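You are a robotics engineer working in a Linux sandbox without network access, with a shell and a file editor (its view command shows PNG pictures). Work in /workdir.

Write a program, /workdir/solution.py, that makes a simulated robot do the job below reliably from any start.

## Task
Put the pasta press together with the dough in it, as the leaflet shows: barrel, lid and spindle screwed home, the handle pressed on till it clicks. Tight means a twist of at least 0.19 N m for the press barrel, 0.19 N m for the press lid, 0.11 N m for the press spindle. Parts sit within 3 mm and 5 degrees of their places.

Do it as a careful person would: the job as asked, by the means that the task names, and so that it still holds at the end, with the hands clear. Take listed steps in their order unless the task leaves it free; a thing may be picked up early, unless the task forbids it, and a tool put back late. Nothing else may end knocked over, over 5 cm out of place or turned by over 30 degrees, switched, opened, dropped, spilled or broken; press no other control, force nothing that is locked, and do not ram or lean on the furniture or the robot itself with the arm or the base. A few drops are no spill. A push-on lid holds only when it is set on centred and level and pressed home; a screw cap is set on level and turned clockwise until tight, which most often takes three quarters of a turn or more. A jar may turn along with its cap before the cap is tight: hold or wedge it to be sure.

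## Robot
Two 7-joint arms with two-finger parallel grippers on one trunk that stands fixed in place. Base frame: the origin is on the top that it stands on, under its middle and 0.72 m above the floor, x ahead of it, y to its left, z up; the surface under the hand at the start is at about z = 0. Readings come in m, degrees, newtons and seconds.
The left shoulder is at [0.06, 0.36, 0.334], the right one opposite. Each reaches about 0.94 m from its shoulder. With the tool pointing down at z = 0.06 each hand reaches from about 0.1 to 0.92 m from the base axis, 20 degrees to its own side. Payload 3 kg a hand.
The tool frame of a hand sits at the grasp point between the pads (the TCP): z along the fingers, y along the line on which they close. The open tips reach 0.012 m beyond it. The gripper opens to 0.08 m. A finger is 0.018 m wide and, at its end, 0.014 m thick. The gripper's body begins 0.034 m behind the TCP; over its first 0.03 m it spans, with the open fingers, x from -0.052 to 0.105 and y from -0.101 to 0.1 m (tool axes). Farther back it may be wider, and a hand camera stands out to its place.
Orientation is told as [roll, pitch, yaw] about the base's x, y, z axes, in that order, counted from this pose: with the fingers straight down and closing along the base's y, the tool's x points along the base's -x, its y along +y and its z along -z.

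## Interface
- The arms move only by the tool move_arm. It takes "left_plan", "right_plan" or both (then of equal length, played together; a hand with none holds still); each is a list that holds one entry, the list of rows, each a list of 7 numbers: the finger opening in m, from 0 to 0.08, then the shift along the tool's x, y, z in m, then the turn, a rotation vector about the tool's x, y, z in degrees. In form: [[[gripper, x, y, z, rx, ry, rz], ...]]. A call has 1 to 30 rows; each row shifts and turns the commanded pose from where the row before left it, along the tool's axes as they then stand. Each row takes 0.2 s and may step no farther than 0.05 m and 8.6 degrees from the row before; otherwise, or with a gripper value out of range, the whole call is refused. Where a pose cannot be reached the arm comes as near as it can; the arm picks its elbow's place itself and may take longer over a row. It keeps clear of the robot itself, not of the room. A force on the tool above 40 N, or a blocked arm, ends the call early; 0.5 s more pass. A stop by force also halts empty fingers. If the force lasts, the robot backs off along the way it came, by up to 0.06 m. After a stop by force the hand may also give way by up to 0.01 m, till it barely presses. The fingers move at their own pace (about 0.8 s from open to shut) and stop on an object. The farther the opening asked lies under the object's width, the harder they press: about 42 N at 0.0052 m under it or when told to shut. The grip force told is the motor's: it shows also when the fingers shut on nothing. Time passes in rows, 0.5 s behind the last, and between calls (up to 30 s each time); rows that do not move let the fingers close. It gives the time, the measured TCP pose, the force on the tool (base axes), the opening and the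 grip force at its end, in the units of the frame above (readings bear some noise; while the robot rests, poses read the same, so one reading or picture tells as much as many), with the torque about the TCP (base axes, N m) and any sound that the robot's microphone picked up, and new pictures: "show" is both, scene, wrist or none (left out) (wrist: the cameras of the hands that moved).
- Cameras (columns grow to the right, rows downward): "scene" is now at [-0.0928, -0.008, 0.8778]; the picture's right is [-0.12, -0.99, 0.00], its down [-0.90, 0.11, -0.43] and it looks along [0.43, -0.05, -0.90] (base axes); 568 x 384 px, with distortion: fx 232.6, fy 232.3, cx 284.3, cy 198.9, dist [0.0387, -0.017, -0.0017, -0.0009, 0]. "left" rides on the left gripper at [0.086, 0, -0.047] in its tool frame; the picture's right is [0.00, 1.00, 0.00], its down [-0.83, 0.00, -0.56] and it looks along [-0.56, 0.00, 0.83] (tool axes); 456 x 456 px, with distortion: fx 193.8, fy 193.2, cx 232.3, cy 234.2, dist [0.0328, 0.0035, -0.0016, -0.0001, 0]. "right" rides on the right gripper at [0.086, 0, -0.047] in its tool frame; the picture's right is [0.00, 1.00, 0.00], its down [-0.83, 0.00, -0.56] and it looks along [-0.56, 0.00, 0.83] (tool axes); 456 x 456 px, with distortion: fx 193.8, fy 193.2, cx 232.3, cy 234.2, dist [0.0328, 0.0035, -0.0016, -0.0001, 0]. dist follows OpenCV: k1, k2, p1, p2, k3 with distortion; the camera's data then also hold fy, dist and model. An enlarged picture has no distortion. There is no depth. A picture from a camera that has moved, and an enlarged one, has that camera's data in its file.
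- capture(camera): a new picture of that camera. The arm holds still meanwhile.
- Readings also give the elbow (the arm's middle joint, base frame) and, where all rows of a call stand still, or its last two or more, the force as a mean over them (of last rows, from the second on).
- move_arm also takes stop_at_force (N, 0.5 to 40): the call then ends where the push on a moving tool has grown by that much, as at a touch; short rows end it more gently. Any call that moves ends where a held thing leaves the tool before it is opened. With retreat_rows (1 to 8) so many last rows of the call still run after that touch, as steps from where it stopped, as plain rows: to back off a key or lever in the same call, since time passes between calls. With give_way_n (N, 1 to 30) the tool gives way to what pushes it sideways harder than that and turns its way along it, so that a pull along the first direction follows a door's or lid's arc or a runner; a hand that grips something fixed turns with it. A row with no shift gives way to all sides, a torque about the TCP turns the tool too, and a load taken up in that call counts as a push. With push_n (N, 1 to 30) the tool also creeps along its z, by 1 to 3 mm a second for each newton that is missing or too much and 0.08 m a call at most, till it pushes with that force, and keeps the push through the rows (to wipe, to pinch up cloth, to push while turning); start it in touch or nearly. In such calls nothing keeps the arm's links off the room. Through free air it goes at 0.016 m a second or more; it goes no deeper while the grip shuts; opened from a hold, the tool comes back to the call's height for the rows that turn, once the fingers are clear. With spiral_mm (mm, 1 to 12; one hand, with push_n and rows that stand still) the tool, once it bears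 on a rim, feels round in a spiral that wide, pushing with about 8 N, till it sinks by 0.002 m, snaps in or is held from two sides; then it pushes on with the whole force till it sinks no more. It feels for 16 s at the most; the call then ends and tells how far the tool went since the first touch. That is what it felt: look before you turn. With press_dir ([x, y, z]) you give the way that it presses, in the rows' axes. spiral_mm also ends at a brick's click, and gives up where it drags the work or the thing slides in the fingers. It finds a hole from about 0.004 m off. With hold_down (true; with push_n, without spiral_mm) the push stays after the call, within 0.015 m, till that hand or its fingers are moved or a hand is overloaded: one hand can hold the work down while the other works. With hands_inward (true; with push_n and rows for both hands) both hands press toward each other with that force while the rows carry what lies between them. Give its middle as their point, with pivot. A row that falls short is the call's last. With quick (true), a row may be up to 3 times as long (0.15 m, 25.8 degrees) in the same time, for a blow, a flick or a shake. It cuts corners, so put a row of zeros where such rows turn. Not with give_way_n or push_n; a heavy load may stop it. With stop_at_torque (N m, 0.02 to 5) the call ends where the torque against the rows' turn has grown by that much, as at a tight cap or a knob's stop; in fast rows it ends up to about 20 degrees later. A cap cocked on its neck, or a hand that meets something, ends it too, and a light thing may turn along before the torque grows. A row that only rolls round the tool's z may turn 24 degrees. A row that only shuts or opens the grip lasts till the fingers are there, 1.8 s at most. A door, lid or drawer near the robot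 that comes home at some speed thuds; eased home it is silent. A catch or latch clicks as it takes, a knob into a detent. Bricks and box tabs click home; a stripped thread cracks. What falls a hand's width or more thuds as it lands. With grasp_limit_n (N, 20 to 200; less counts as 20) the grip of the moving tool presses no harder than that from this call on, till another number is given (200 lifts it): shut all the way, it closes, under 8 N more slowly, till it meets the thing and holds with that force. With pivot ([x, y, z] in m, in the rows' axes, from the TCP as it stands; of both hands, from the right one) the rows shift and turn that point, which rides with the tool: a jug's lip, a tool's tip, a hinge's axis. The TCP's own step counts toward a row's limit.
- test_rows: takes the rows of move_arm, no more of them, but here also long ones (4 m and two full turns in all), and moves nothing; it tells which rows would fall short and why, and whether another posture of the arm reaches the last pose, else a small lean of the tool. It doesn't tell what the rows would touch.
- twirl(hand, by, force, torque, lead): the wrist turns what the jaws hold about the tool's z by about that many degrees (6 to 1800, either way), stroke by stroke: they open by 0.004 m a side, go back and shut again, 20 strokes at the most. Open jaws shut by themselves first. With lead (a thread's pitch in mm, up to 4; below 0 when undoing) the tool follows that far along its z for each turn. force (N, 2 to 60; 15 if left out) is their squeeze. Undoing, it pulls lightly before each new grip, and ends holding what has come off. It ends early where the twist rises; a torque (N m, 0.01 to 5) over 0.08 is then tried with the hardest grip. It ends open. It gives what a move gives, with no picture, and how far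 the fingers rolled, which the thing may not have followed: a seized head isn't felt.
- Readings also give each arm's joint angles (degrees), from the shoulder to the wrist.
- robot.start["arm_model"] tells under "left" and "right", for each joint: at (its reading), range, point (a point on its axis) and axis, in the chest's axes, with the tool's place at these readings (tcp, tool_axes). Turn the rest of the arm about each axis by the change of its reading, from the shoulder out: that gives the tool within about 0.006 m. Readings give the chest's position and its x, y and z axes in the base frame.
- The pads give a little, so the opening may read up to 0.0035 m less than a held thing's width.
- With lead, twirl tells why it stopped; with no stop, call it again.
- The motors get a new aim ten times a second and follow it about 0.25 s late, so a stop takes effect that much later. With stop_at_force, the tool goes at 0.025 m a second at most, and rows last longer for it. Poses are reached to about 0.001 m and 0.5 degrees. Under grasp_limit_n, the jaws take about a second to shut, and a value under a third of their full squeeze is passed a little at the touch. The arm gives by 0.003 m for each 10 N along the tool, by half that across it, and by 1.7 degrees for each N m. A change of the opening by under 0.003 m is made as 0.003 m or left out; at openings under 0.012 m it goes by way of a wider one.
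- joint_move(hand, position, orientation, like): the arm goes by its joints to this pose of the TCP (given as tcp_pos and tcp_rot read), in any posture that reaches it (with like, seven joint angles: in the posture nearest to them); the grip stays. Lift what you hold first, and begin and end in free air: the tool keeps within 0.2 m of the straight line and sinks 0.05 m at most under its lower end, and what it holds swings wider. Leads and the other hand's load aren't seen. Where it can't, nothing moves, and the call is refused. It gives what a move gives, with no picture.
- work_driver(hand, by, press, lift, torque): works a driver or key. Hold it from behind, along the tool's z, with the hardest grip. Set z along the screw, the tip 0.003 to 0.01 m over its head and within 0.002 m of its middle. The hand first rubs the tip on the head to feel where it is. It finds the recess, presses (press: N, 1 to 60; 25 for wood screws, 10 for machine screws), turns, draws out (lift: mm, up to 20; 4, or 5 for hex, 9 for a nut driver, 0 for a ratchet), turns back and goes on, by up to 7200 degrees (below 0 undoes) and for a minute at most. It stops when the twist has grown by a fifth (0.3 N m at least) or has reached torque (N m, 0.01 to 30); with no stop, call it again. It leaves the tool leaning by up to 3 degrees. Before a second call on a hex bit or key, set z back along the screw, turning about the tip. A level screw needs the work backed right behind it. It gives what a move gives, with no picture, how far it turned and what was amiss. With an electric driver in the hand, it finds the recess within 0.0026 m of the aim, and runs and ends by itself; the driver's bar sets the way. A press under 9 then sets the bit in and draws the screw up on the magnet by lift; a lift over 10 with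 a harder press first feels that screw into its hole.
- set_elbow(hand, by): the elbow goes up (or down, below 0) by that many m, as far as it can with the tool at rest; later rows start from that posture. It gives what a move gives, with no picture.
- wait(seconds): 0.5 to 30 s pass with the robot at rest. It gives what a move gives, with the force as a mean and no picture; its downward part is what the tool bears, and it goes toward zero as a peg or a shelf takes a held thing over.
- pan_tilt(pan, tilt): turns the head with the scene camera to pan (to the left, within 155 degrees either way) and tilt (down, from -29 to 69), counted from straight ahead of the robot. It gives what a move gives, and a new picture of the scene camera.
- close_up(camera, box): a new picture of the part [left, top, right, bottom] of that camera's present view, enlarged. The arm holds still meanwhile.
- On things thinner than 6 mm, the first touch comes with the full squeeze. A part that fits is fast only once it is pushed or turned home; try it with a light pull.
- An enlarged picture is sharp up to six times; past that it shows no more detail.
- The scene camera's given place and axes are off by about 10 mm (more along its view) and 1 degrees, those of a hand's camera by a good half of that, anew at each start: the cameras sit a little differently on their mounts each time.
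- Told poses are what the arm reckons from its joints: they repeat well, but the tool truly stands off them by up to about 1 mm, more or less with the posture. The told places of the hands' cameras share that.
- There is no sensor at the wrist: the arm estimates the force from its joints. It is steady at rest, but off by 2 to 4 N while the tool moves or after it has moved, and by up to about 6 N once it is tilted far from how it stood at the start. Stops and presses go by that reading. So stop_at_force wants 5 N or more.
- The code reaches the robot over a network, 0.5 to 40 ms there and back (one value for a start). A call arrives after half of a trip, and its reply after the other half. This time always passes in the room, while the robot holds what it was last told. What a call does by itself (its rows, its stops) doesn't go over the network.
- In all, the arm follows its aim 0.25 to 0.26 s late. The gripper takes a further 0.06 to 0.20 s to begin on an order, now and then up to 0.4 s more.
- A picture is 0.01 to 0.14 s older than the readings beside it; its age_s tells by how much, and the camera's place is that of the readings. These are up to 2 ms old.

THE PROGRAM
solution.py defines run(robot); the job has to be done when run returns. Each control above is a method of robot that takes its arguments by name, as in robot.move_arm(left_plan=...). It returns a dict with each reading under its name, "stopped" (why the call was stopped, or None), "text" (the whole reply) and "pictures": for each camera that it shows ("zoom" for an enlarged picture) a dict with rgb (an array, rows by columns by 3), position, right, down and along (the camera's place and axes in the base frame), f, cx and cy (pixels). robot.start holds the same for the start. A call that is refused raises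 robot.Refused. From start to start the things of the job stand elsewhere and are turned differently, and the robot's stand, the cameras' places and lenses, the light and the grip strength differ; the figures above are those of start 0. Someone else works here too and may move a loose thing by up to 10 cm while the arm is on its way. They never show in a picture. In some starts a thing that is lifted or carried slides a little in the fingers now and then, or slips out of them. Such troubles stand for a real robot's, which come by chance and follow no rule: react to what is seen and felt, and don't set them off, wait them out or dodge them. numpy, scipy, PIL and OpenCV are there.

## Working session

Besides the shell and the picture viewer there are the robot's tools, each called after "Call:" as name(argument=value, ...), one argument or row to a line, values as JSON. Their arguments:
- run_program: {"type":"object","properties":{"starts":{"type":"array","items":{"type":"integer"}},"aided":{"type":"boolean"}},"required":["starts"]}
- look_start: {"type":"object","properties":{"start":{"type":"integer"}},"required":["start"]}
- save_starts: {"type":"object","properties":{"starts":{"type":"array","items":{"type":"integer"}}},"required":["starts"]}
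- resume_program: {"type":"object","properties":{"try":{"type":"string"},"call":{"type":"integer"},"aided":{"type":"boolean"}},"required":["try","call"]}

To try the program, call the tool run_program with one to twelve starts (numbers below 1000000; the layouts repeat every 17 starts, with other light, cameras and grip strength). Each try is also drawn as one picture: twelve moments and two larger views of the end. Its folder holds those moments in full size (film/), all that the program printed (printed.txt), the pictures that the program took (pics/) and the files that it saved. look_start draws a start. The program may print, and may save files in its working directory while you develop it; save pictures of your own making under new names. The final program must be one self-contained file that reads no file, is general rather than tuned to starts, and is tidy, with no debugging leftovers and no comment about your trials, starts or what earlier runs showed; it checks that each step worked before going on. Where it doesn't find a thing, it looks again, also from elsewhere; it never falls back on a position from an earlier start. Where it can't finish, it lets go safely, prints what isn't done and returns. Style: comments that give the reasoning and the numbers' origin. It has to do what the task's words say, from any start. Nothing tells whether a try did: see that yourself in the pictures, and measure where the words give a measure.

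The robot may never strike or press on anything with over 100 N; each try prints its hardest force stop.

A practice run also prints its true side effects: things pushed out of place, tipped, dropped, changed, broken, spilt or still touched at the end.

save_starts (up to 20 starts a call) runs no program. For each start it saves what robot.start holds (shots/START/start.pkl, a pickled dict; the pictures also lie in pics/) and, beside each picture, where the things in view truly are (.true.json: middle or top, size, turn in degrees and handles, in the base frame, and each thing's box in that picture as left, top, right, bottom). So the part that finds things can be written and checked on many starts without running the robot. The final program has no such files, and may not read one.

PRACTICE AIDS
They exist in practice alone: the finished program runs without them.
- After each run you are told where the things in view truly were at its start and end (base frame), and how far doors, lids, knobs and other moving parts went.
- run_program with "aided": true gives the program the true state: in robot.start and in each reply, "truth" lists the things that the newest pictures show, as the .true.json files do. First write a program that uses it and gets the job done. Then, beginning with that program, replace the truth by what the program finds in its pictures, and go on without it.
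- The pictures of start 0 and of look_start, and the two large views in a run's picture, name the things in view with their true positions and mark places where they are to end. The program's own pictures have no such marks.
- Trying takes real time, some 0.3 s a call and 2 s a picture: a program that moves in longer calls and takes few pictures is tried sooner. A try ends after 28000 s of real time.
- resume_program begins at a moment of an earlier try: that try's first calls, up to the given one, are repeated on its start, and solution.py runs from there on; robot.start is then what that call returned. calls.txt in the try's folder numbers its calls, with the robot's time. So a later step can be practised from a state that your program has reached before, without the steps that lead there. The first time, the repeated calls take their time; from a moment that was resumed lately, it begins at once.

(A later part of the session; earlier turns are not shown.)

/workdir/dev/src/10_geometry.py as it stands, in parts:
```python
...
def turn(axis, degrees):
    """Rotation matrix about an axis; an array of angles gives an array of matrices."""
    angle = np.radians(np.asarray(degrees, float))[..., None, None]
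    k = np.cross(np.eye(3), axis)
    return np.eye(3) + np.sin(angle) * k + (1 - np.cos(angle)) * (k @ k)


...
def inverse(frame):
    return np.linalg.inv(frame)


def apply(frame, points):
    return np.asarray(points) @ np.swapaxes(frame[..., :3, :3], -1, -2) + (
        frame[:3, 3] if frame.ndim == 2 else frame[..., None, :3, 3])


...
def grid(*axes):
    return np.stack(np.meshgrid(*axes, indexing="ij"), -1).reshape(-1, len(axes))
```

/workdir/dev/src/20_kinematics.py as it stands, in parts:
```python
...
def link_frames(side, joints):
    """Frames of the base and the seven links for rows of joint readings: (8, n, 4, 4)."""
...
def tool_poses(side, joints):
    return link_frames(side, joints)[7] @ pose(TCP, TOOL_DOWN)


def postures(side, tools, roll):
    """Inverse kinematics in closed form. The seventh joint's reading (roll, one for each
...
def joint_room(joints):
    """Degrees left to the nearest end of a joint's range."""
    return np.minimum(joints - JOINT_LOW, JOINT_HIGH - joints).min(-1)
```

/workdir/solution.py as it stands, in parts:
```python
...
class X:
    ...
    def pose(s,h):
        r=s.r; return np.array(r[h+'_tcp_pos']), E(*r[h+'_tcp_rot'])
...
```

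View /tmp/a.png

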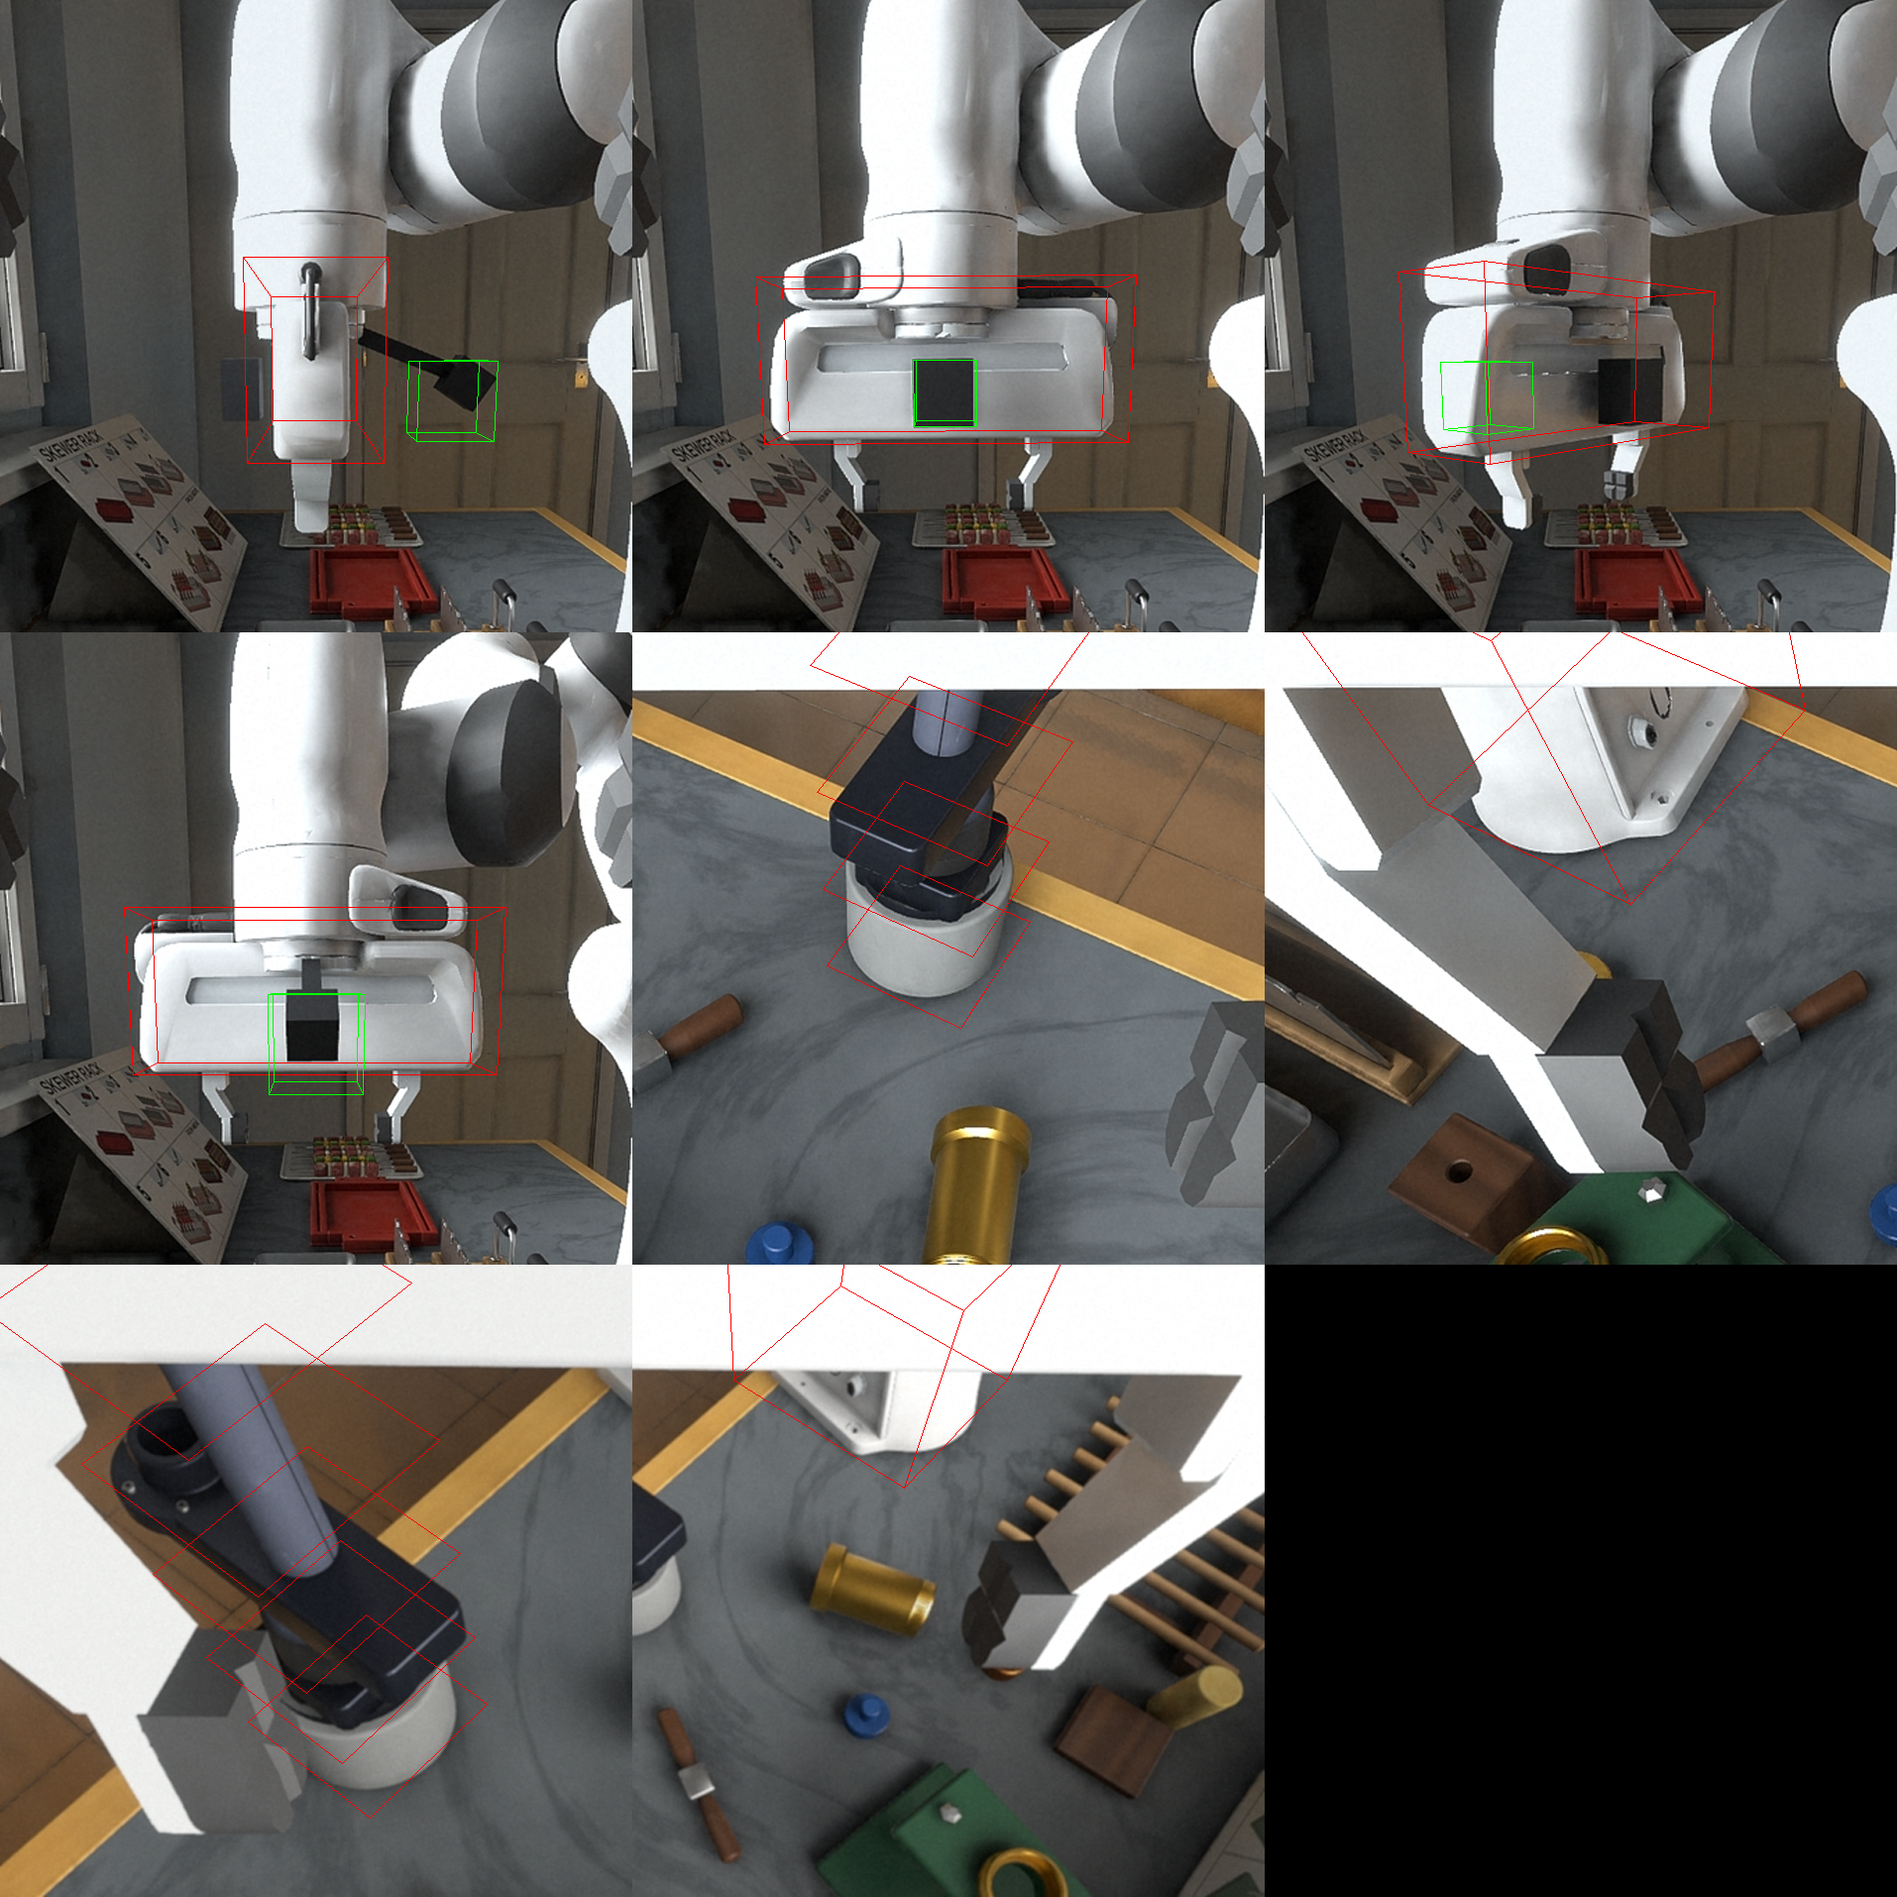

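```bash
cd /workdir/dev; cat > src/30_planner.py <<'E'
# ----------------------------------------------------- the robot's own shape
# Rows of balls (x, y, z, radius). The robot keeps its links off itself but not off
# the room, so every move is first checked against this model.

def rod(start, end, radius):
    count = int(np.linalg.norm(np.subtract(end, start)) / (0.8 * radius)) + 2
    return np.c_[np.linspace(start, end, count), np.full(count, radius)]


def rods(*each):
    return np.vstack([rod(*r) for r in each])


# The arm's base and links 1 to 7, on the straight arm, from the shoulder.
LINK_BALLS = (
    rods(((-0.09, 0, -0.28), (0, 0, -0.28), 0.08), ((0, 0, -0.25), (0, 0, -0.21), 0.066)),
    rods(((0, 0, -0.16), (0, -0.07, -0.01), 0.062)),
    rods(((0, 0, 0), (0, 0.07, 0), 0.06), ((0, 0.05, 0.05), (0, 0, 0.16), 0.062)),
    rods(((0, 0, 0.2), (0.0825, 0.055, 0.316), 0.06)),
    rods(((0.0825, -0.055, 0.316), (0, 0, 0.42), 0.06)),
    rods(((0, 0, 0.45), (0, 0.01, 0.49), 0.06), ((0, 0.06, 0.55), (0, 0.09, 0.66), 0.038),
         ((0, 0.08, 0.7), (0, 0.04, 0.7), 0.054)),
    rods(((0, 0, 0.7), (0.088, 0, 0.7), 0.052), ((0.088, 0, 0.74), (0.088, 0, 0.67), 0.048)),
    rods(((0.088, 0, 0.64), (0.088, 0, 0.625), 0.046)),
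)
LINK_OF_BALL = np.concatenate([[i] * len(b) for i, b in enumerate(LINK_BALLS)])
LINK_RADII = np.vstack(LINK_BALLS)[:, 3]
# The head's post with its foot and bracket, in the base frame.
TRUNK_BALLS = rods(((0, 0, 0.005), (0, 0, 0.04), 0.052), ((-0.12, 0, 0.095), (0.04, 0, 0.095), 0.034),
                   ((0, 0, 0.12), (0, 0, 0.8), 0.028), ((-0.08, 0, 0.86), (-0.04, 0, 0.86), 0.11))
# The hand in tool axes: the bar of its body, the box on its back, the camera on its stalk.
PALM_BALLS = rods(((0.008, -0.09, -0.046), (0.008, 0.09, -0.046), 0.0125),
                  ((-0.008, -0.09, -0.046), (-0.008, 0.09, -0.046), 0.0125),
                  ((0, -0.083, -0.066), (0, 0.083, -0.066), 0.023),
                  ((0, -0.08, -0.102), (0, 0.08, -0.102), 0.029),
                  ((-0.035, -0.006, -0.055), (-0.035, 0.006, -0.065), 0.022),
                  ((0.04, 0, -0.085), (0.07, 0, -0.07), 0.014), ((0.084, 0, -0.064), (0.088, 0, -0.068), 0.024))
# One finger, y counted from its pad: 18 mm wide, 14 mm thick at the tip, bent outward behind it.
FINGER_BALLS = np.array([[x, 0.007, z, 0.007] for x in (-0.003, 0.003) for z in (0.005, -0.004)]
                        + [[0, 0.015, -0.016, 0.01], [0, 0.018, -0.028, 0.011]])
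TIP = 0.012  # the fingers reach this far beyond the TCP
WIDE = 0.08  # the greatest opening


def other(side):
    return "left" if side == "right" else "right"


def hand_balls(opening):
    finger = FINGER_BALLS + [0, opening / 2, 0, 0]
    return np.vstack([PALM_BALLS, finger, finger * [1, -1, 1, 1]])


def link_centres(side, joints):
    frames = link_frames(side, joints)
    return np.concatenate([apply(f, b[:, :3]) for f, b in zip(frames, LINK_BALLS)], 1)


def robot_balls(side, joints):
    """One whole arm with its open hand, in the base frame."""
    hand = hand_balls(WIDE)
    return np.vstack([np.c_[link_centres(side, joints)[0], LINK_RADII],
                      np.c_[apply(tool_poses(side, joints)[0], hand[:, :3]), hand[:, 3]]])


def ball_gaps(centres, radii, others, other_radii):
    """Least gap between two sets of balls, for each of n placings of the first (or of both)."""
    square = ((centres ** 2).sum(-1)[..., None] + (others ** 2).sum(-1)[..., None, :]
              - 2 * centres @ np.swapaxes(others, -1, -2))
    return (np.sqrt(np.maximum(square, 0)) - radii[:, None] - other_radii).min((-1, -2))


# ------------------------------------------------------------------ planning

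AMPLE = 0.04  # more room than this counts no more
ARM_MARGIN = 0.012  # the links' balls are rough, and the arm picks its own elbow in a straight move
SELF_MARGIN = 0.008


class Space:
    """The room that one arm has, among clouds of obstacle points and beside the other arm."""

    def __init__(self, side, points, other_joints=None, load=None):
        self.side = side
        self.tree = cKDTree(np.vstack([points, [[0, 0, -1]]]))
        self.load = np.zeros((0, 4)) if load is None else load
        bases = [LINK_BALLS[0] + [*SHOULDER[s], 0] for s in SHOULDER]
        self.fixed = np.vstack([TRUNK_BALLS, *bases])
        self.neighbour = bases[0][:1] * [0, 0, 9, 0] if other_joints is None else (
            robot_balls(other(side), other_joints) + [0, 0, 0, 2 * SELF_MARGIN])

    def among_things(self, centres, radii):
        found = self.tree.query(centres, distance_upper_bound=radii.max() + AMPLE)[0]
        return np.minimum(found - radii, AMPLE).min(-1)

    def hand_room(self, tools, opening, table=True):
        """Room round the hand and its load. With table False, the fingers and the load may
        come down to the table top."""
        balls = np.vstack([hand_balls(opening), self.load])
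        centres, radii = apply(tools, balls[:, :3]), balls[:, 3]
        above = (centres[..., 2] - radii)[:, :None if table else len(PALM_BALLS)].min(-1)
        robot = np.vstack([self.fixed, self.neighbour])
        return np.min([self.among_things(centres, radii), above,
                       ball_gaps(centres, radii, robot[:, :3], robot[:, 3]) - SELF_MARGIN / 2], 0)

    def arm_room(self, joints):
        """Room round the links, and between the arm's outer and inner parts."""
        centres = link_centres(self.side, joints)
        moving, inner, outer = LINK_OF_BALL >= 3, np.isin(LINK_OF_BALL, (1, 2)), LINK_OF_BALL >= 6
        robot = np.vstack([self.fixed, self.neighbour])
        hand = np.vstack([hand_balls(WIDE)[::2], self.load[::3]])
        ends = np.concatenate([centres[:, outer], apply(tool_poses(self.side, joints), hand[:, :3])], 1)
        links, radii = centres[:, moving], LINK_RADII[moving]
        forearm = np.flatnonzero(LINK_OF_BALL == 5)[:-3]
        return np.min([
            self.among_things(links, radii) - ARM_MARGIN,
            (links[..., 2] - radii).min(-1) - ARM_MARGIN,
            ball_gaps(links, radii, robot[:, :3], robot[:, 3]) - SELF_MARGIN,
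            ball_gaps(ends, np.r_[LINK_RADII[outer], hand[:, 3]], centres[:, inner], LINK_RADII[inner]) - SELF_MARGIN,
            ball_gaps(ends[:, outer.sum():], hand[:, 3], centres[:, forearm], LINK_RADII[forearm])], 0)

    def room(self, joints, opening):
        return np.minimum(self.hand_room(tool_poses(self.side, joints), opening), self.arm_room(joints))

    def rate(self, strokes, opening, near, spin=(0, 0), least=2 * MM):
        """For each stroke (n, m, 4, 4: tool poses passed in one straight move) the best posture
        at its first pose, and a merit of up to 0, or -inf where there is none. The last joint
        has to be free to turn the tool by spin (degrees back and forth) besides."""
        count, length = strokes.shape[:2]
        merit, best = np.full(count, -np.inf), np.zeros((count, 7))
        hand = self.hand_room(strokes.reshape(-1, 4, 4), opening, False).reshape(count, length).min(1)
        rolls = np.arange(JOINT_LOW[6] + 6, JOINT_HIGH[6] - 5, 3.0)
        ends = rolls[:, None] + SENSE[self.side][6] * np.array(spin)
        rolls = rolls[((ends > JOINT_LOW[6]) & (ends < JOINT_HIGH[6])).all(1)]
        for i in np.flatnonzero(hand > least):
            joints = postures(self.side, np.tile(strokes[i], (len(rolls), 1, 1)), np.repeat(rolls, length))
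            joints = joints.reshape(len(rolls), length, 4, 7).swapaxes(1, 2).reshape(-1, length, 7)
            slack = joint_room(joints).min(1)
            swing = np.ptp(joints, axis=1).max(1)
            good = (slack > 2) & (swing < 50)
            joints, slack, swing = joints[good], slack[good], swing[good]
            if not len(joints):
                continue
            # Away from the joints' ends, with a bent elbow and an untwisted arm, near the given posture.
            first = joints[:, 0]
            cost = (shortfall(slack, 20) + shortfall(joints[..., 3].min(1) - 27, 35) + swing / 200
                    + (np.abs(first[:, 2]) + np.abs(first[:, 4])) / 600 + np.abs(first - near).sum(1) / 2000)
            few = np.argsort(cost)
            few = np.r_[few[:4], few[4::3]][:14]
            arm = self.arm_room(joints[few].reshape(-1, 7)).reshape(-1, length).min(1)
            cost = np.where(arm > 0, cost[few] + shortfall(arm, 0.025), np.inf)
            merit[i], best[i] = -cost.min() - 2 * shortfall(hand[i], 0.025), first[few[np.argmin(cost)]]
        return merit, best

    def passable(self, a, b, opening, need):
        """Is the straight way in joint angles clear? Near an end that has less room than is
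        needed, that end's room has to do."""
        span = np.abs(b - a).max()
        share = np.linspace(0, 1, int(span / 2) + 3)
        room = self.room(a + share[:, None] * (b - a), opening)
        allowed = np.minimum(room[0] + share * span * MM / 2, room[-1] + (1 - share) * span * MM / 2)
        return bool((room >= np.minimum(need, allowed - 2 * MM)).all())

    def path(self, start, goal, opening):
        """Postures that lead from start to goal, or None. Two trees grow toward each other
        through random postures, then the corners are cut."""
        rng = np.random.default_rng(0)
        for need, tries in ((0.02, 150), (0.008, 500)):
            if self.passable(start, goal, opening, need):
                return [goal]
            trees = [[[start]], [[goal]]]
            for n in range(tries):
                grow, meet = trees[n % 2], trees[1 - n % 2]
                # Most ways round lie a little above the straight one; a few need a wide detour.
                toward = start + rng.random() * (goal - start) + rng.normal(0, 10 + n / 4, 7)
                toward[1] -= 15 * rng.random()
                toward = np.clip(toward, JOINT_LOW + 5, JOINT_HIGH - 5)
                stem = min(grow, key=lambda way: np.abs(way[-1] - toward).sum())
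                node = stem[-1] + (toward - stem[-1]) * min(1, 50 / np.abs(toward - stem[-1]).max())
                if self.room(node, opening)[0] < need or not self.passable(stem[-1], node, opening, need):
                    continue
                grow.append(stem + [node])
                rest = min(meet, key=lambda way: np.abs(way[-1] - node).sum())
                if self.passable(node, rest[-1], opening, need):
                    way = grow[-1] + rest[::-1]
                    return self.shortened(way[::-1] if n % 2 else way, opening, need)
        return None

    def shortened(self, way, opening, need):
        out, i = [], 0
        while i < len(way) - 1:
            i = next((j for j in range(len(way) - 1, i + 1, -1) if self.passable(way[i], way[j], opening, need)), i + 1)
            out.append(way[i])
        return out


def shortfall(value, enough):
    """0 where there is enough, rising to 1 where there is none."""
    return np.clip(1 - value / enough, 0, 2) ** 2


E
cat > src/40_camera.py <<'E'
# ------------------------------------------------------------------- cameras

class View:
    """A picture with its camera's pose (x right, y down, z along the view) and lens."""

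    def __init__(self, picture, camera, tool=None, opening=WIDE):
        self.rgb = np.asarray(picture["rgb"])
        self.camera, self.tool, self.opening = camera, tool, opening
        self.f = np.array([picture["f"], picture.get("fy", picture["f"])])
        self.centre = np.array([picture["cx"], picture["cy"]])
        self.dist = np.array(picture.get("dist", np.zeros(5)))
        self.size = np.array(self.rgb.shape[1::-1])
        self.eye = camera[:3, 3]
        self.smoothed = {}

    def project(self, points):
        """Pixels of points in the base frame, by OpenCV's lens model; far off for what lies behind."""
        local = (np.asarray(points) - self.eye) @ self.camera[:3, :3]
        flat = local[..., :2] / np.maximum(local[..., 2:], 1e-4)
        if self.dist.any():
            k1, k2, p1, p2, k3 = self.dist
            x, y = flat[..., 0], flat[..., 1]
            square = np.minimum(x * x + y * y, 3)  # the polynomial folds back outside the picture
            flat = (flat * (1 + square * (k1 + square * (k2 + square * k3)))[..., None]
                    + np.stack([2 * p1 * x * y + p2 * (square + 2 * x * x),
                                2 * p2 * x * y + p1 * (square + 2 * y * y)], -1) * (square < 3)[..., None])
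        return np.clip(flat * self.f + self.centre, -1e4, 1e4)

    def shows(self, pixels, border=2):
        return ((pixels >= border) & (pixels <= self.size - 1 - border)).all(-1)

    def pixel_size(self, point):
        """Metres that one pixel covers at a point."""
        return max((point - self.eye) @ self.camera[:3, 2], 0.02) / self.f[0]

    def colours(self, pixels, blur=0.7):
        """Colours at pixel positions, from the picture smoothed by blur pixels."""
        blur = round(blur * 2) / 2 if blur > 1 else 0.7
        if blur not in self.smoothed:
            self.smoothed[blur] = cv2.GaussianBlur(self.rgb.astype(np.float32), (0, 0), blur)
        flat = np.asarray(pixels, np.float32).reshape(-1, 2)
        rows = np.resize(flat, (len(flat) // 1000 + 1, 1000, 2))  # remap wants a picture of modest width
        found = cv2.remap(self.smoothed[blur], rows, None, cv2.INTER_LINEAR, borderMode=cv2.BORDER_REPLICATE)
        return found.reshape(-1, 3)[:len(flat)].reshape(np.shape(pixels)[:-1] + (3,))


def told_camera(picture):
    axes = np.array([picture["right"], picture["down"], picture["along"]]).T
    return pose(picture["position"], Rotation.from_matrix(axes).as_matrix())


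def told_tool(reading, side):
    rotation = Rotation.from_euler("xyz", reading[side + "_tcp_rot"], degrees=True).as_matrix()
    return pose(reading[side + "_tcp_pos"], rotation @ TOOL_DOWN)


E
cat > lib.py <<'E'
import glob,os,pickle,json,time
_d=os.path.dirname(os.path.abspath(__file__))
for _f in sorted(glob.glob(_d+'/src/*.py')): exec(compile(open(_f).read(),_f,'exec'))
np.set_printoptions(precision=4,suppress=True,linewidth=200)
from PIL import Image
def tile(ims,cols,out='/tmp/a.png'):
    ims=list(ims);h=max(i.shape[0] for i in ims);w=max(i.shape[1] for i in ims)
    M=np.zeros((h*((len(ims)+cols-1)//cols),w*cols,3),np.uint8)
    for k,i in enumerate(ims): M[h*(k//cols):h*(k//cols)+i.shape[0],w*(k%cols):w*(k%cols)+i.shape[1]]=i
    Image.fromarray(M).save(out)
E
cat > collect1.py <<'E'
import pickle
def run(robot):
    st={'r':robot.start};log=[]
    truth=robot.start['truth']
    pts=[]
    for t in truth:
        c=np.array(t['centre']);s=np.array(t['size'])
        if t['tilt']>45: s=np.array([s[2],s[2],s[0]])
        P=grid(*[np.linspace(-a/2,a/2,int(a/0.008)+2) for a in s])
        if 'leaflet' in t['name']: P=P[P[:,2]<P[:,1]+0.01]
        pts.append(P@turn(Z,t['yaw']).T+c)
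    pts.append(grid(np.arange(.18,.5,.01),np.arange(-.5,-.28,.01),np.arange(0,.09,.01)))
    pts=np.vstack(pts)
    J=lambda s:np.array(st['r'][s+'_joint angles'])
    def goq(side,sp,q):
        way=sp.path(J(side),q,0.08)
        if way is None: print('no path');return False
        a=J(side)
        for b in way:
            n=int(np.abs(b-a).max()/60)+1
            for k in range(1,n+1):
                qq=a+(b-a)*k/n;T=tool_poses(side,qq)[0]
                try:
                    st['r']=robot.joint_move(hand=side,position=T[:3,3].tolist(),orientation=Rotation.from_matrix(T[:3,:3]@TOOL_DOWN).as_euler('xyz',degrees=True).tolist(),like=qq.tolist())
                except robot.Refused as e:
                    print('refused',qq.round(),e);return False
                if np.abs(J(side)-qq).max()>2 or st['r']['stopped']: print('dev',qq.round(),J(side),st['r']['stopped'])
            a=b
        return True
    def go(side,T):
        sp=Space(side,pts,J(other(side)))
        m,q=sp.rate(T[None,None],0.08,J(side),least=0.012)
        if not np.isfinite(m[0]): return False
        return goq(side,sp,q[0])
    def shot(side,name,X,rad):
        pic=robot.capture(camera=side)['pictures'][side]
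        v=View(pic,told_camera(pic));u=v.project(X);w=rad/v.pixel_size(X)
        w=max(w,38);u=np.clip(u,w,455-w)
        z=robot.close_up(camera=side,box=[int(u[0]-w),int(u[1]-w),int(u[0]-w)+int(2*w),int(u[1]-w)+int(2*w)])['pictures']['zoom']
        log.append(dict(name=name,side=side,r={k:v for k,v in st['r'].items() if k!='pictures'},pic=pic,zoom=z))
    T={t['name']:t for t in truth}
    park={'left':pose([0.3,0.55,0.4],TOOL_DOWN),'right':pose([0.3,-0.55,0.4],TOOL_DOWN)}
    go('right',park['right'])
    for side,names in [('left',['bronze pasta die','press piston','press barrel','pasta dough','pasta press stand','press lid']),('right',['press piston','pasta press stand','press spindle','press handle','spindle holder'])]:
        go(side,pose([0.3,0.0,0.28],turn(Z,180*0)@TOOL_DOWN))
        for w in [0.05,0.02,0.08]:
            st['r']=robot.move_arm(**{side+'_plan':[[[w,0,0,0,0,0,0]]*2]})
            tl=told_tool(st['r'],side)
            for sg in (-1,1): shot(side,'finger',apply(tl,[0,sg*(w/2+0.008),-0.004]),0.024)
            shot(side,'fingers',apply(tl,[0,0,-0.004]),w/2+0.028)
        for n in names:
            c=np.array(T[n]['centre']);rad=max(T[n]['size'])*0.68
            if 'stand' in n: c[2]=0.105;rad=0.032
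            k=0
            for i,yaw in enumerate(range(0,360,45)):
                tilt=[0,25,-25,35][i%4]
                R=turn(Z,yaw)@TOOL_DOWN@turn(Y,-tilt)
                d=0.075+rad*0.8+(0.03 if tilt>0 else 0)
                if not go(side,pose(c-R@[0.005,0,d],R)): continue
                shot(side,n,c,rad);k+=1
                if 'stand' in n and i%2==0: shot(side,'standall',c-[0,0,.04],0.125)
            print(side,n,k,st['r']['t'])
        go(side,park[side])
    pickle.dump(dict(log=log,start=robot.start),open('log.pkl','wb'))
E
cat src/*.py collect1.py > ../solution.py
```

```text
(no output)
```

Call:
run_program(
  starts=[0],
  aided=true,
)

```text
start 0: the program ran to its end; ended at 352 s after 364 calls; force stops 0; side effects: none; picture: runs/006_start0/film.png
truly, at the start (base frame, m): pasta press stand middle [0.389, -0.037, 0.055], turned -11.0 degrees; bronze pasta die middle [0.307, 0.162, 0.008], turned 10.0 degrees; pasta dough middle [0.444, 0.216, 0.025], turned -94.0 degrees; press piston middle [0.247, 0.04, 0.013], turned 76.0 degrees; press barrel middle [0.184, 0.125, 0.026], turned 20.0 degrees; press lid middle [0.218, -0.228, 0.017], turned 100.0 degrees; press spindle middle [0.505, -0.192, 0.011], turned 117.0 degrees; press handle middle [0.179, -0.098, 0.01], turned 156.0 degrees; pasta press leaflet middle [0.643, 0.084, 0.118], turned -92.0 degrees; dough board middle [0.42, 0.16, 0.005], turned -86.0 degrees; drying rod middle [0.345, 0.269, 0.017], turned -90.0 degrees; drying rod middle [0.35, 0.309, 0.017], turned -90.0 degrees; spindle holder middle [0.36, -0.18, 0.018], turned -90.0 degrees; drying rod middle [0.348, 0.349, 0.017], turned -90.0 degrees; drying rod middle [0.355, 0.389,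 0.017], turned -90.0 degrees; rod rest middle [0.35, 0.388, 0.01], turned -90.0 degrees
truly, at the end (base frame, m): pasta press stand middle [0.389, -0.037, 0.055], turned -11.0 degrees; bronze pasta die middle [0.307, 0.162, 0.008], turned 10.0 degrees; pasta dough middle [0.444, 0.216, 0.025], turned -94.0 degrees; press piston middle [0.247, 0.04, 0.013], turned 76.0 degrees; press barrel middle [0.184, 0.125, 0.026], turned 20.0 degrees; press lid middle [0.218, -0.228, 0.017], turned 100.0 degrees; press spindle middle [0.505, -0.192, 0.011], turned 117.0 degrees; press handle middle [0.179, -0.098, 0.01], turned 156.0 degrees; rack handle middle [0.209, -0.45, 0.045], turned 0.0 degrees; drying rod middle [0.353, 0.509, 0.017], turned -90.0 degrees; drying rod middle [0.346, 0.469, 0.017], turned -90.0 degrees; notched rail middle [0.322, -0.39, 0.036], turned -90.0 degrees; notched rail middle [0.267, -0.39, 0.036], turned -90.0 degrees; drying rod middle [0.351, 0.429, 0.017], turned -90.0 degrees; rack handle middle [0.209, -0.33, 0.045], turned 0.0 degrees; skewer rack base middle [0.34, -0.68, 0.011], turned -90.0 degrees
7.  57. 110.] [132.3 -19.3 -56.2 129.8 -23.   55.5 107. ] None
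refused [123. -67. -76. 169. -72.  70. 112.] it found no way there; nothing moved
dev [116. -23. -42. 139.  16.  36.  56.] [112.5 -21.8 -38.6 138.6  18.9  37.   54. ] None
dev [ 82. -30. -12. 157.  95.  -2. -47.] [ 7.830e+01 -2.980e+01 -9.000e+00  1.573e+02  9.340e+01  1.000e-01
 -4.530e+01] None
dev [  68.  -26.   32.  171.  159.  -18. -107.] [  69.1  -26.1   31.3  170.8  157.3  -18.3 -104.7] None
dev [ -4. -14.  61. 159.  14.  63. -24.] [ -1.4 -12.7  58.2 159.3  12.8  62.9 -22.7] None
dev [-28. -19.  79. 156.  27.  83. -81.] [-25.7 -15.1  75.2 156.3  24.4  82.1 -78.1] None
dev [ -32.  -36.   74.  162.   50.   87. -121.] [ -29.2  -31.1   70.6  162.3   47.8   83.6 -118.2] None
dev [ -36.  -53.   69.  167.   74.   91. -161.] [ -33.6  -47.8   66.6  167.8   72.1   85.9 -159.8] None
refused [129. -90. -82. 169. -82.  91. -62.] it found no way there; nothing moved
dev [  72.   -9.  -24.  154.  -47.   38. -143.] [  69.2   -9.4  -21.4  154.2  -46.6   37.4 -143.6] None
dev [  77.  -15.  -40.  162. -101.   13. -116.] [  79.8  -16.1  -43.   162.5  -99.9   14.3 -117.4] None
dev [  83.  -21.  -57.  170. -154.  -11.  -89.] [  80.3  -20.6  -57.   171.3 -150.2  -11.4  -95.4] None
right press handle 5 316.6
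dev [  64.  -16.  -39.  169. -100.   -0.  -53.] [  76.1  -20.3  -51.2  168.8 -139.1   -6.7  -87.6] stopped (right hand): the arm was blocked (arm near the robot's body); the commanded pose is now the measured one
dev [  70.  -14.  -38.  161.  150.   -6. -164.] [  68.   -14.4  -32.6  162.9  142.7   -5.6 -154. ] None
dev [  15.    5.   -5.  146.   34.   57. -152.] [  16.6    4.5   -7.3  146.2   34.6   56.6 -152.2] None
dev [  30.   -8.    2.  166.    1.   22. -149.] [  26.9   -8.1    5.   166.2    1.2   21.7 -149.5] None
dev [  37.   -1.  -33.  138.  -16.   50. -191.] [  34.1   -1.4  -30.   137.6  -16.1   49.6 -191.3] None
dev [  44.    7.  -10.  138.   -4.   59. -188.] [  46.8    7.3  -12.2  138.1   -3.4   59.5 -188.6] None
dev [  50.   -7.   -0.  139.   14.   59. -139.] [  53.2   -7.2   -3.7  139.4   13.6   58.7 -138.4] None
dev [ 44.  -7.  -1. 146.  27.  50. -92.] [ 47.   -7.1  -4.3 146.3  26.6  50.1 -91. ] None
dev [ 38.  -7.  -2. 153.  40.  42. -45.] [ 40.7  -7.1  -5.  153.2  39.9  41.7 -44.4] None
dev [ 31.  -7.  -3. 160.  54.  33.   2.] [ 34.5  -7.1  -5.7 160.1  53.6  33.2   2.2] None
dev [ 25.  -7.  -3. 167.  67.  25.  49.] [ 28.4  -7.1  -6.6 167.   67.   24.6  48.9] None
right spindle holder 6 348.1
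```

```bash
cd /workdir/dev; grep -vE "^dev.*None|^ " ../runs/006_start0/printed.txt | cut -c1-220; cat > /tmp/t.py <<'E'
from lib import *
D=pickle.load(open('../runs/006_start0/log.pkl','rb'));L=D['log']
for side in ['left','right']:
  M=[inverse(told_tool(e['r'],side))@told_camera(e['pic']) for e in L if e['side']==side]
  print(side,np.mean([m[:3,3] for m in M],0),np.std([m[:3,3] for m in M],0),np.mean([m[:3,:3] for m in M],0).ravel())
F=[e for e in L if e['name'].startswith('finger')]
tile([e['zoom']['rgb'] for e in F[:3]+F[6:7]+F[9:12]+F[15:16]],4)
E
PYTHONPATH=. python3 /tmp/t.py
```

```text
refused [110. -47. -91. 163. -76.  49.  88.] it found no way there; nothing moved
refused [  8. -87.  88. 165.  85.  62.  52.] it found no way there; nothing moved
refused [  8. -89.  88. 165.  84.  63.  49.] it found no way there; nothing moved
left bronze pasta die 2 24.6
dev [  17.    0.   41.  156. -117.   29. -158.] [ 1.080e+01  1.000e-01  4.700e+01  1.564e+02 -1.177e+02  2.830e+01
left press piston 5 58.1
refused [107. -79. -66. 171. -95.  80.  61.] it found no way there; nothing moved
left press barrel 3 83.2
left pasta dough 8 120.3
dev [  48.   36.    2.   81.    1.   97. -176.] [ 4.530e+01  3.650e+01  4.900e+00  8.120e+01 -1.000e-01  9.730e+01
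left pasta press stand 8 154.0
left press lid 4 179.2
right press piston 4 207.8
right pasta press stand 8 243.8
right press spindle 7 276.8
refused [123. -67. -76. 169. -72.  70. 112.] it found no way there; nothing moved
dev [ 82. -30. -12. 157.  95.  -2. -47.] [ 7.830e+01 -2.980e+01 -9.000e+00  1.573e+02  9.340e+01  1.000e-01
refused [129. -90. -82. 169. -82.  91. -62.] it found no way there; nothing moved
right press handle 5 316.6
dev [  64.  -16.  -39.  169. -100.   -0.  -53.] [  76.1  -20.3  -51.2  168.8 -139.1   -6.7  -87.6] stopped (right hand): the arm was blocked (arm near the robot's body); the commanded pose is now the measured one
right spindle holder 6 348.1Traceback (most recent call last):
  File "/tmp/t.py", line 1, in <module>
    from lib import *
  File "/workdir/dev/lib.py", line 3, in <module>
    for _f in sorted(glob.glob(_d+'/src/*.py')): exec(compile(open(_f).read(),_f,'exec'))
                                                 ~~~~^^^^^^^^^^^^^^^^^^^^^^^^^^^^^^^^^^^^
  File "/workdir/dev/src/10_geometry.py", line 3, in <module>
    import cv2
ModuleNotFoundError: No module named 'cv2'
```

View /tmp/a.png

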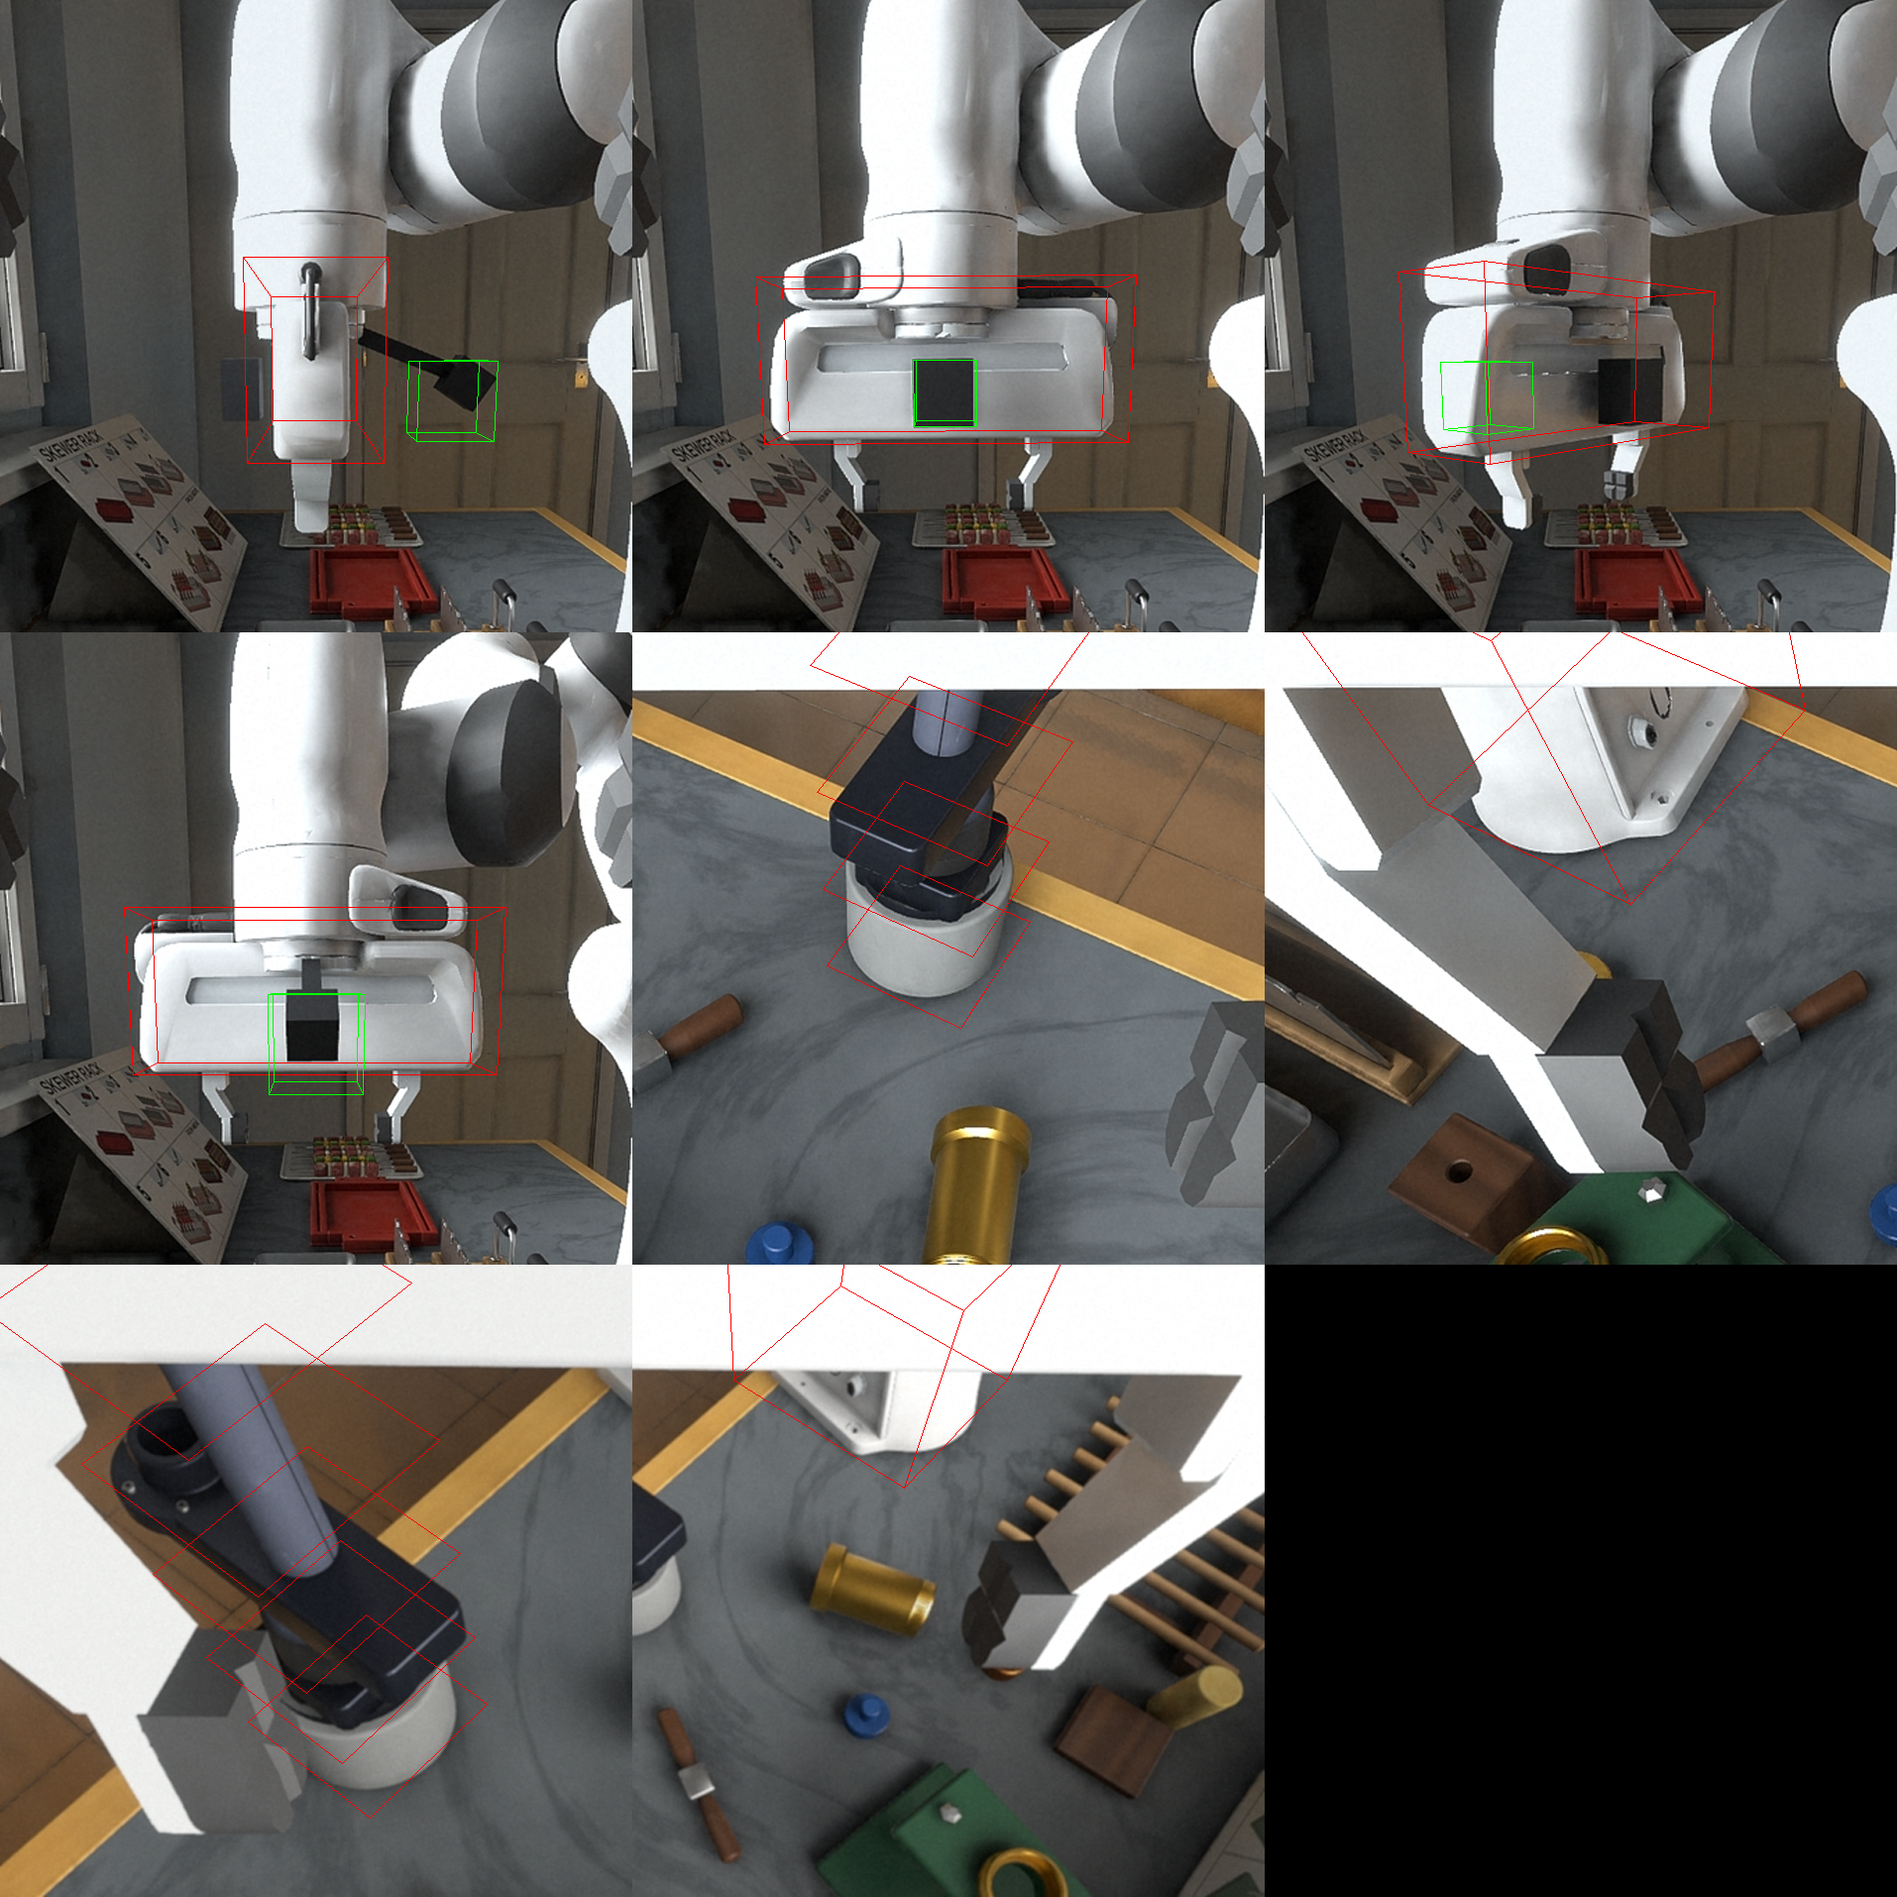

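```bash
cd /workdir/dev; cat > py <<'E'
#!/bin/bash
cd /workdir/dev; PYTHONPATH=/workdir/dev:$PYTHONPATH exec python3 "$@"
E
chmod +x py; cat >> /tmp/t.py <<'E'
def rep(side,q):
    q=np.array(q,float);c=link_centres(side,q)[0];h=hand_balls(.08);hc=apply(tool_poses(side,q)[0],h[:,:3])
    G={i:(c[LINK_OF_BALL==i],LINK_RADII[LINK_OF_BALL==i]) for i in range(8)};G['h']=(hc,h[:,3]);G['t']=(TRUNK_BALLS[:,:3],TRUNK_BALLS[:,3])
    out={}
    for a,b in [(5,1),(5,2),(5,0),(6,0),(6,1),(6,2),(7,1),('h',0),('h',1),('h',5),(4,0),(4,1),(3,0),(3,1),(3,'t'),(4,'t'),(5,'t'),(6,'t'),('h','t')]:
        g=ball_gaps(G[a][0],G[a][1],*G[b])
        if g<0.04: out[a,b]=round(float(g)*1000)
    print(side,q,out)
for q in [[110,-47,-91,163,-76,49,88],[8,-87,88,165,85,62,52],[107,-79,-66,171,-95,80,61]]: rep('left',q)
for q in [[123,-67,-76,169,-72,70,112],[129,-90,-82,169,-82,91,-62],[76.1,-20.3,-51.2,168.8,-139.1,-6.7,-87.6],[118.3,-98.9,-66.3,140.5,-77.1,111.9,-208.7]]: rep('right',q)
print('ok ones')
for e in L:
    q=e['r'][e['side']+'_joint angles']
    if q[3]>163 and e['name']!='standall': rep(e['side'],q)
E
./py /tmp/t.py
```

```text
left [ 0.0857 -0.0004 -0.047 ] [0.001  0.0012 0.0005] [-0.0004 -0.827  -0.5622  1.     -0.0005  0.0001 -0.0004 -0.5622  0.827 ]
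right [ 0.0856  0.0001 -0.0484] [0.0006 0.0005 0.0002] [-0.0004 -0.8271 -0.5621  1.     -0.0004 -0.0002 -0.0001 -0.5621  0.8271]
left [110. -47. -91. 163. -76.  49.  88.] {('h', 5): 29}
left [  8. -87.  88. 165.  85.  62.  52.] {(5, 1): -2, ('h', 5): 25, (6, 't'): 32}
left [107. -79. -66. 171. -95.  80.  61.] {('h', 5): 24}
right [123. -67. -76. 169. -72.  70. 112.] {(5, 1): -3, ('h', 5): 23}
right [129. -90. -82. 169. -82.  91. -62.] {(5, 1): -18, ('h', 5): 23}
right [  76.1  -20.3  -51.2  168.8 -139.1   -6.7  -87.6] {(5, 1): 22, ('h', 5): 29}
right [ 118.3  -98.9  -66.3  140.5  -77.1  111.9 -208.7] {('h', 5): 34}
ok ones
left [  38.8  -10.7   23.8  167.1 -149.2   12.5 -193.6] {(6, 1): 32}
left [ -27.9  -80.9   72.2  172.1   81.8  106.  -154.4] {(5, 1): -24, (5, 2): 29, ('h', 5): 35, (4, 't'): 32, (5, 't'): 35}
right [  69.1  -26.1   31.3  170.8  157.3  -18.3 -104.7] {(6, 2): 33, ('h', 5): 39}
right [ -33.6  -47.8   66.6  167.8   72.1   85.9 -159.8] {}
right [  80.3  -20.6  -57.   171.3 -150.2  -11.4  -95.4] {(5, 1): 20, (6, 1): 10, ('h', 5): 33}
right [ 31.7  -6.6  -1.2 164.5  -0.4  22.   31.2] {}
right [  26.9   -8.1    5.   166.2    1.2   21.7 -149.5] {}
right [ 28.4  -7.1  -6.6 167.   67.   24.6  48.9] {}
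```

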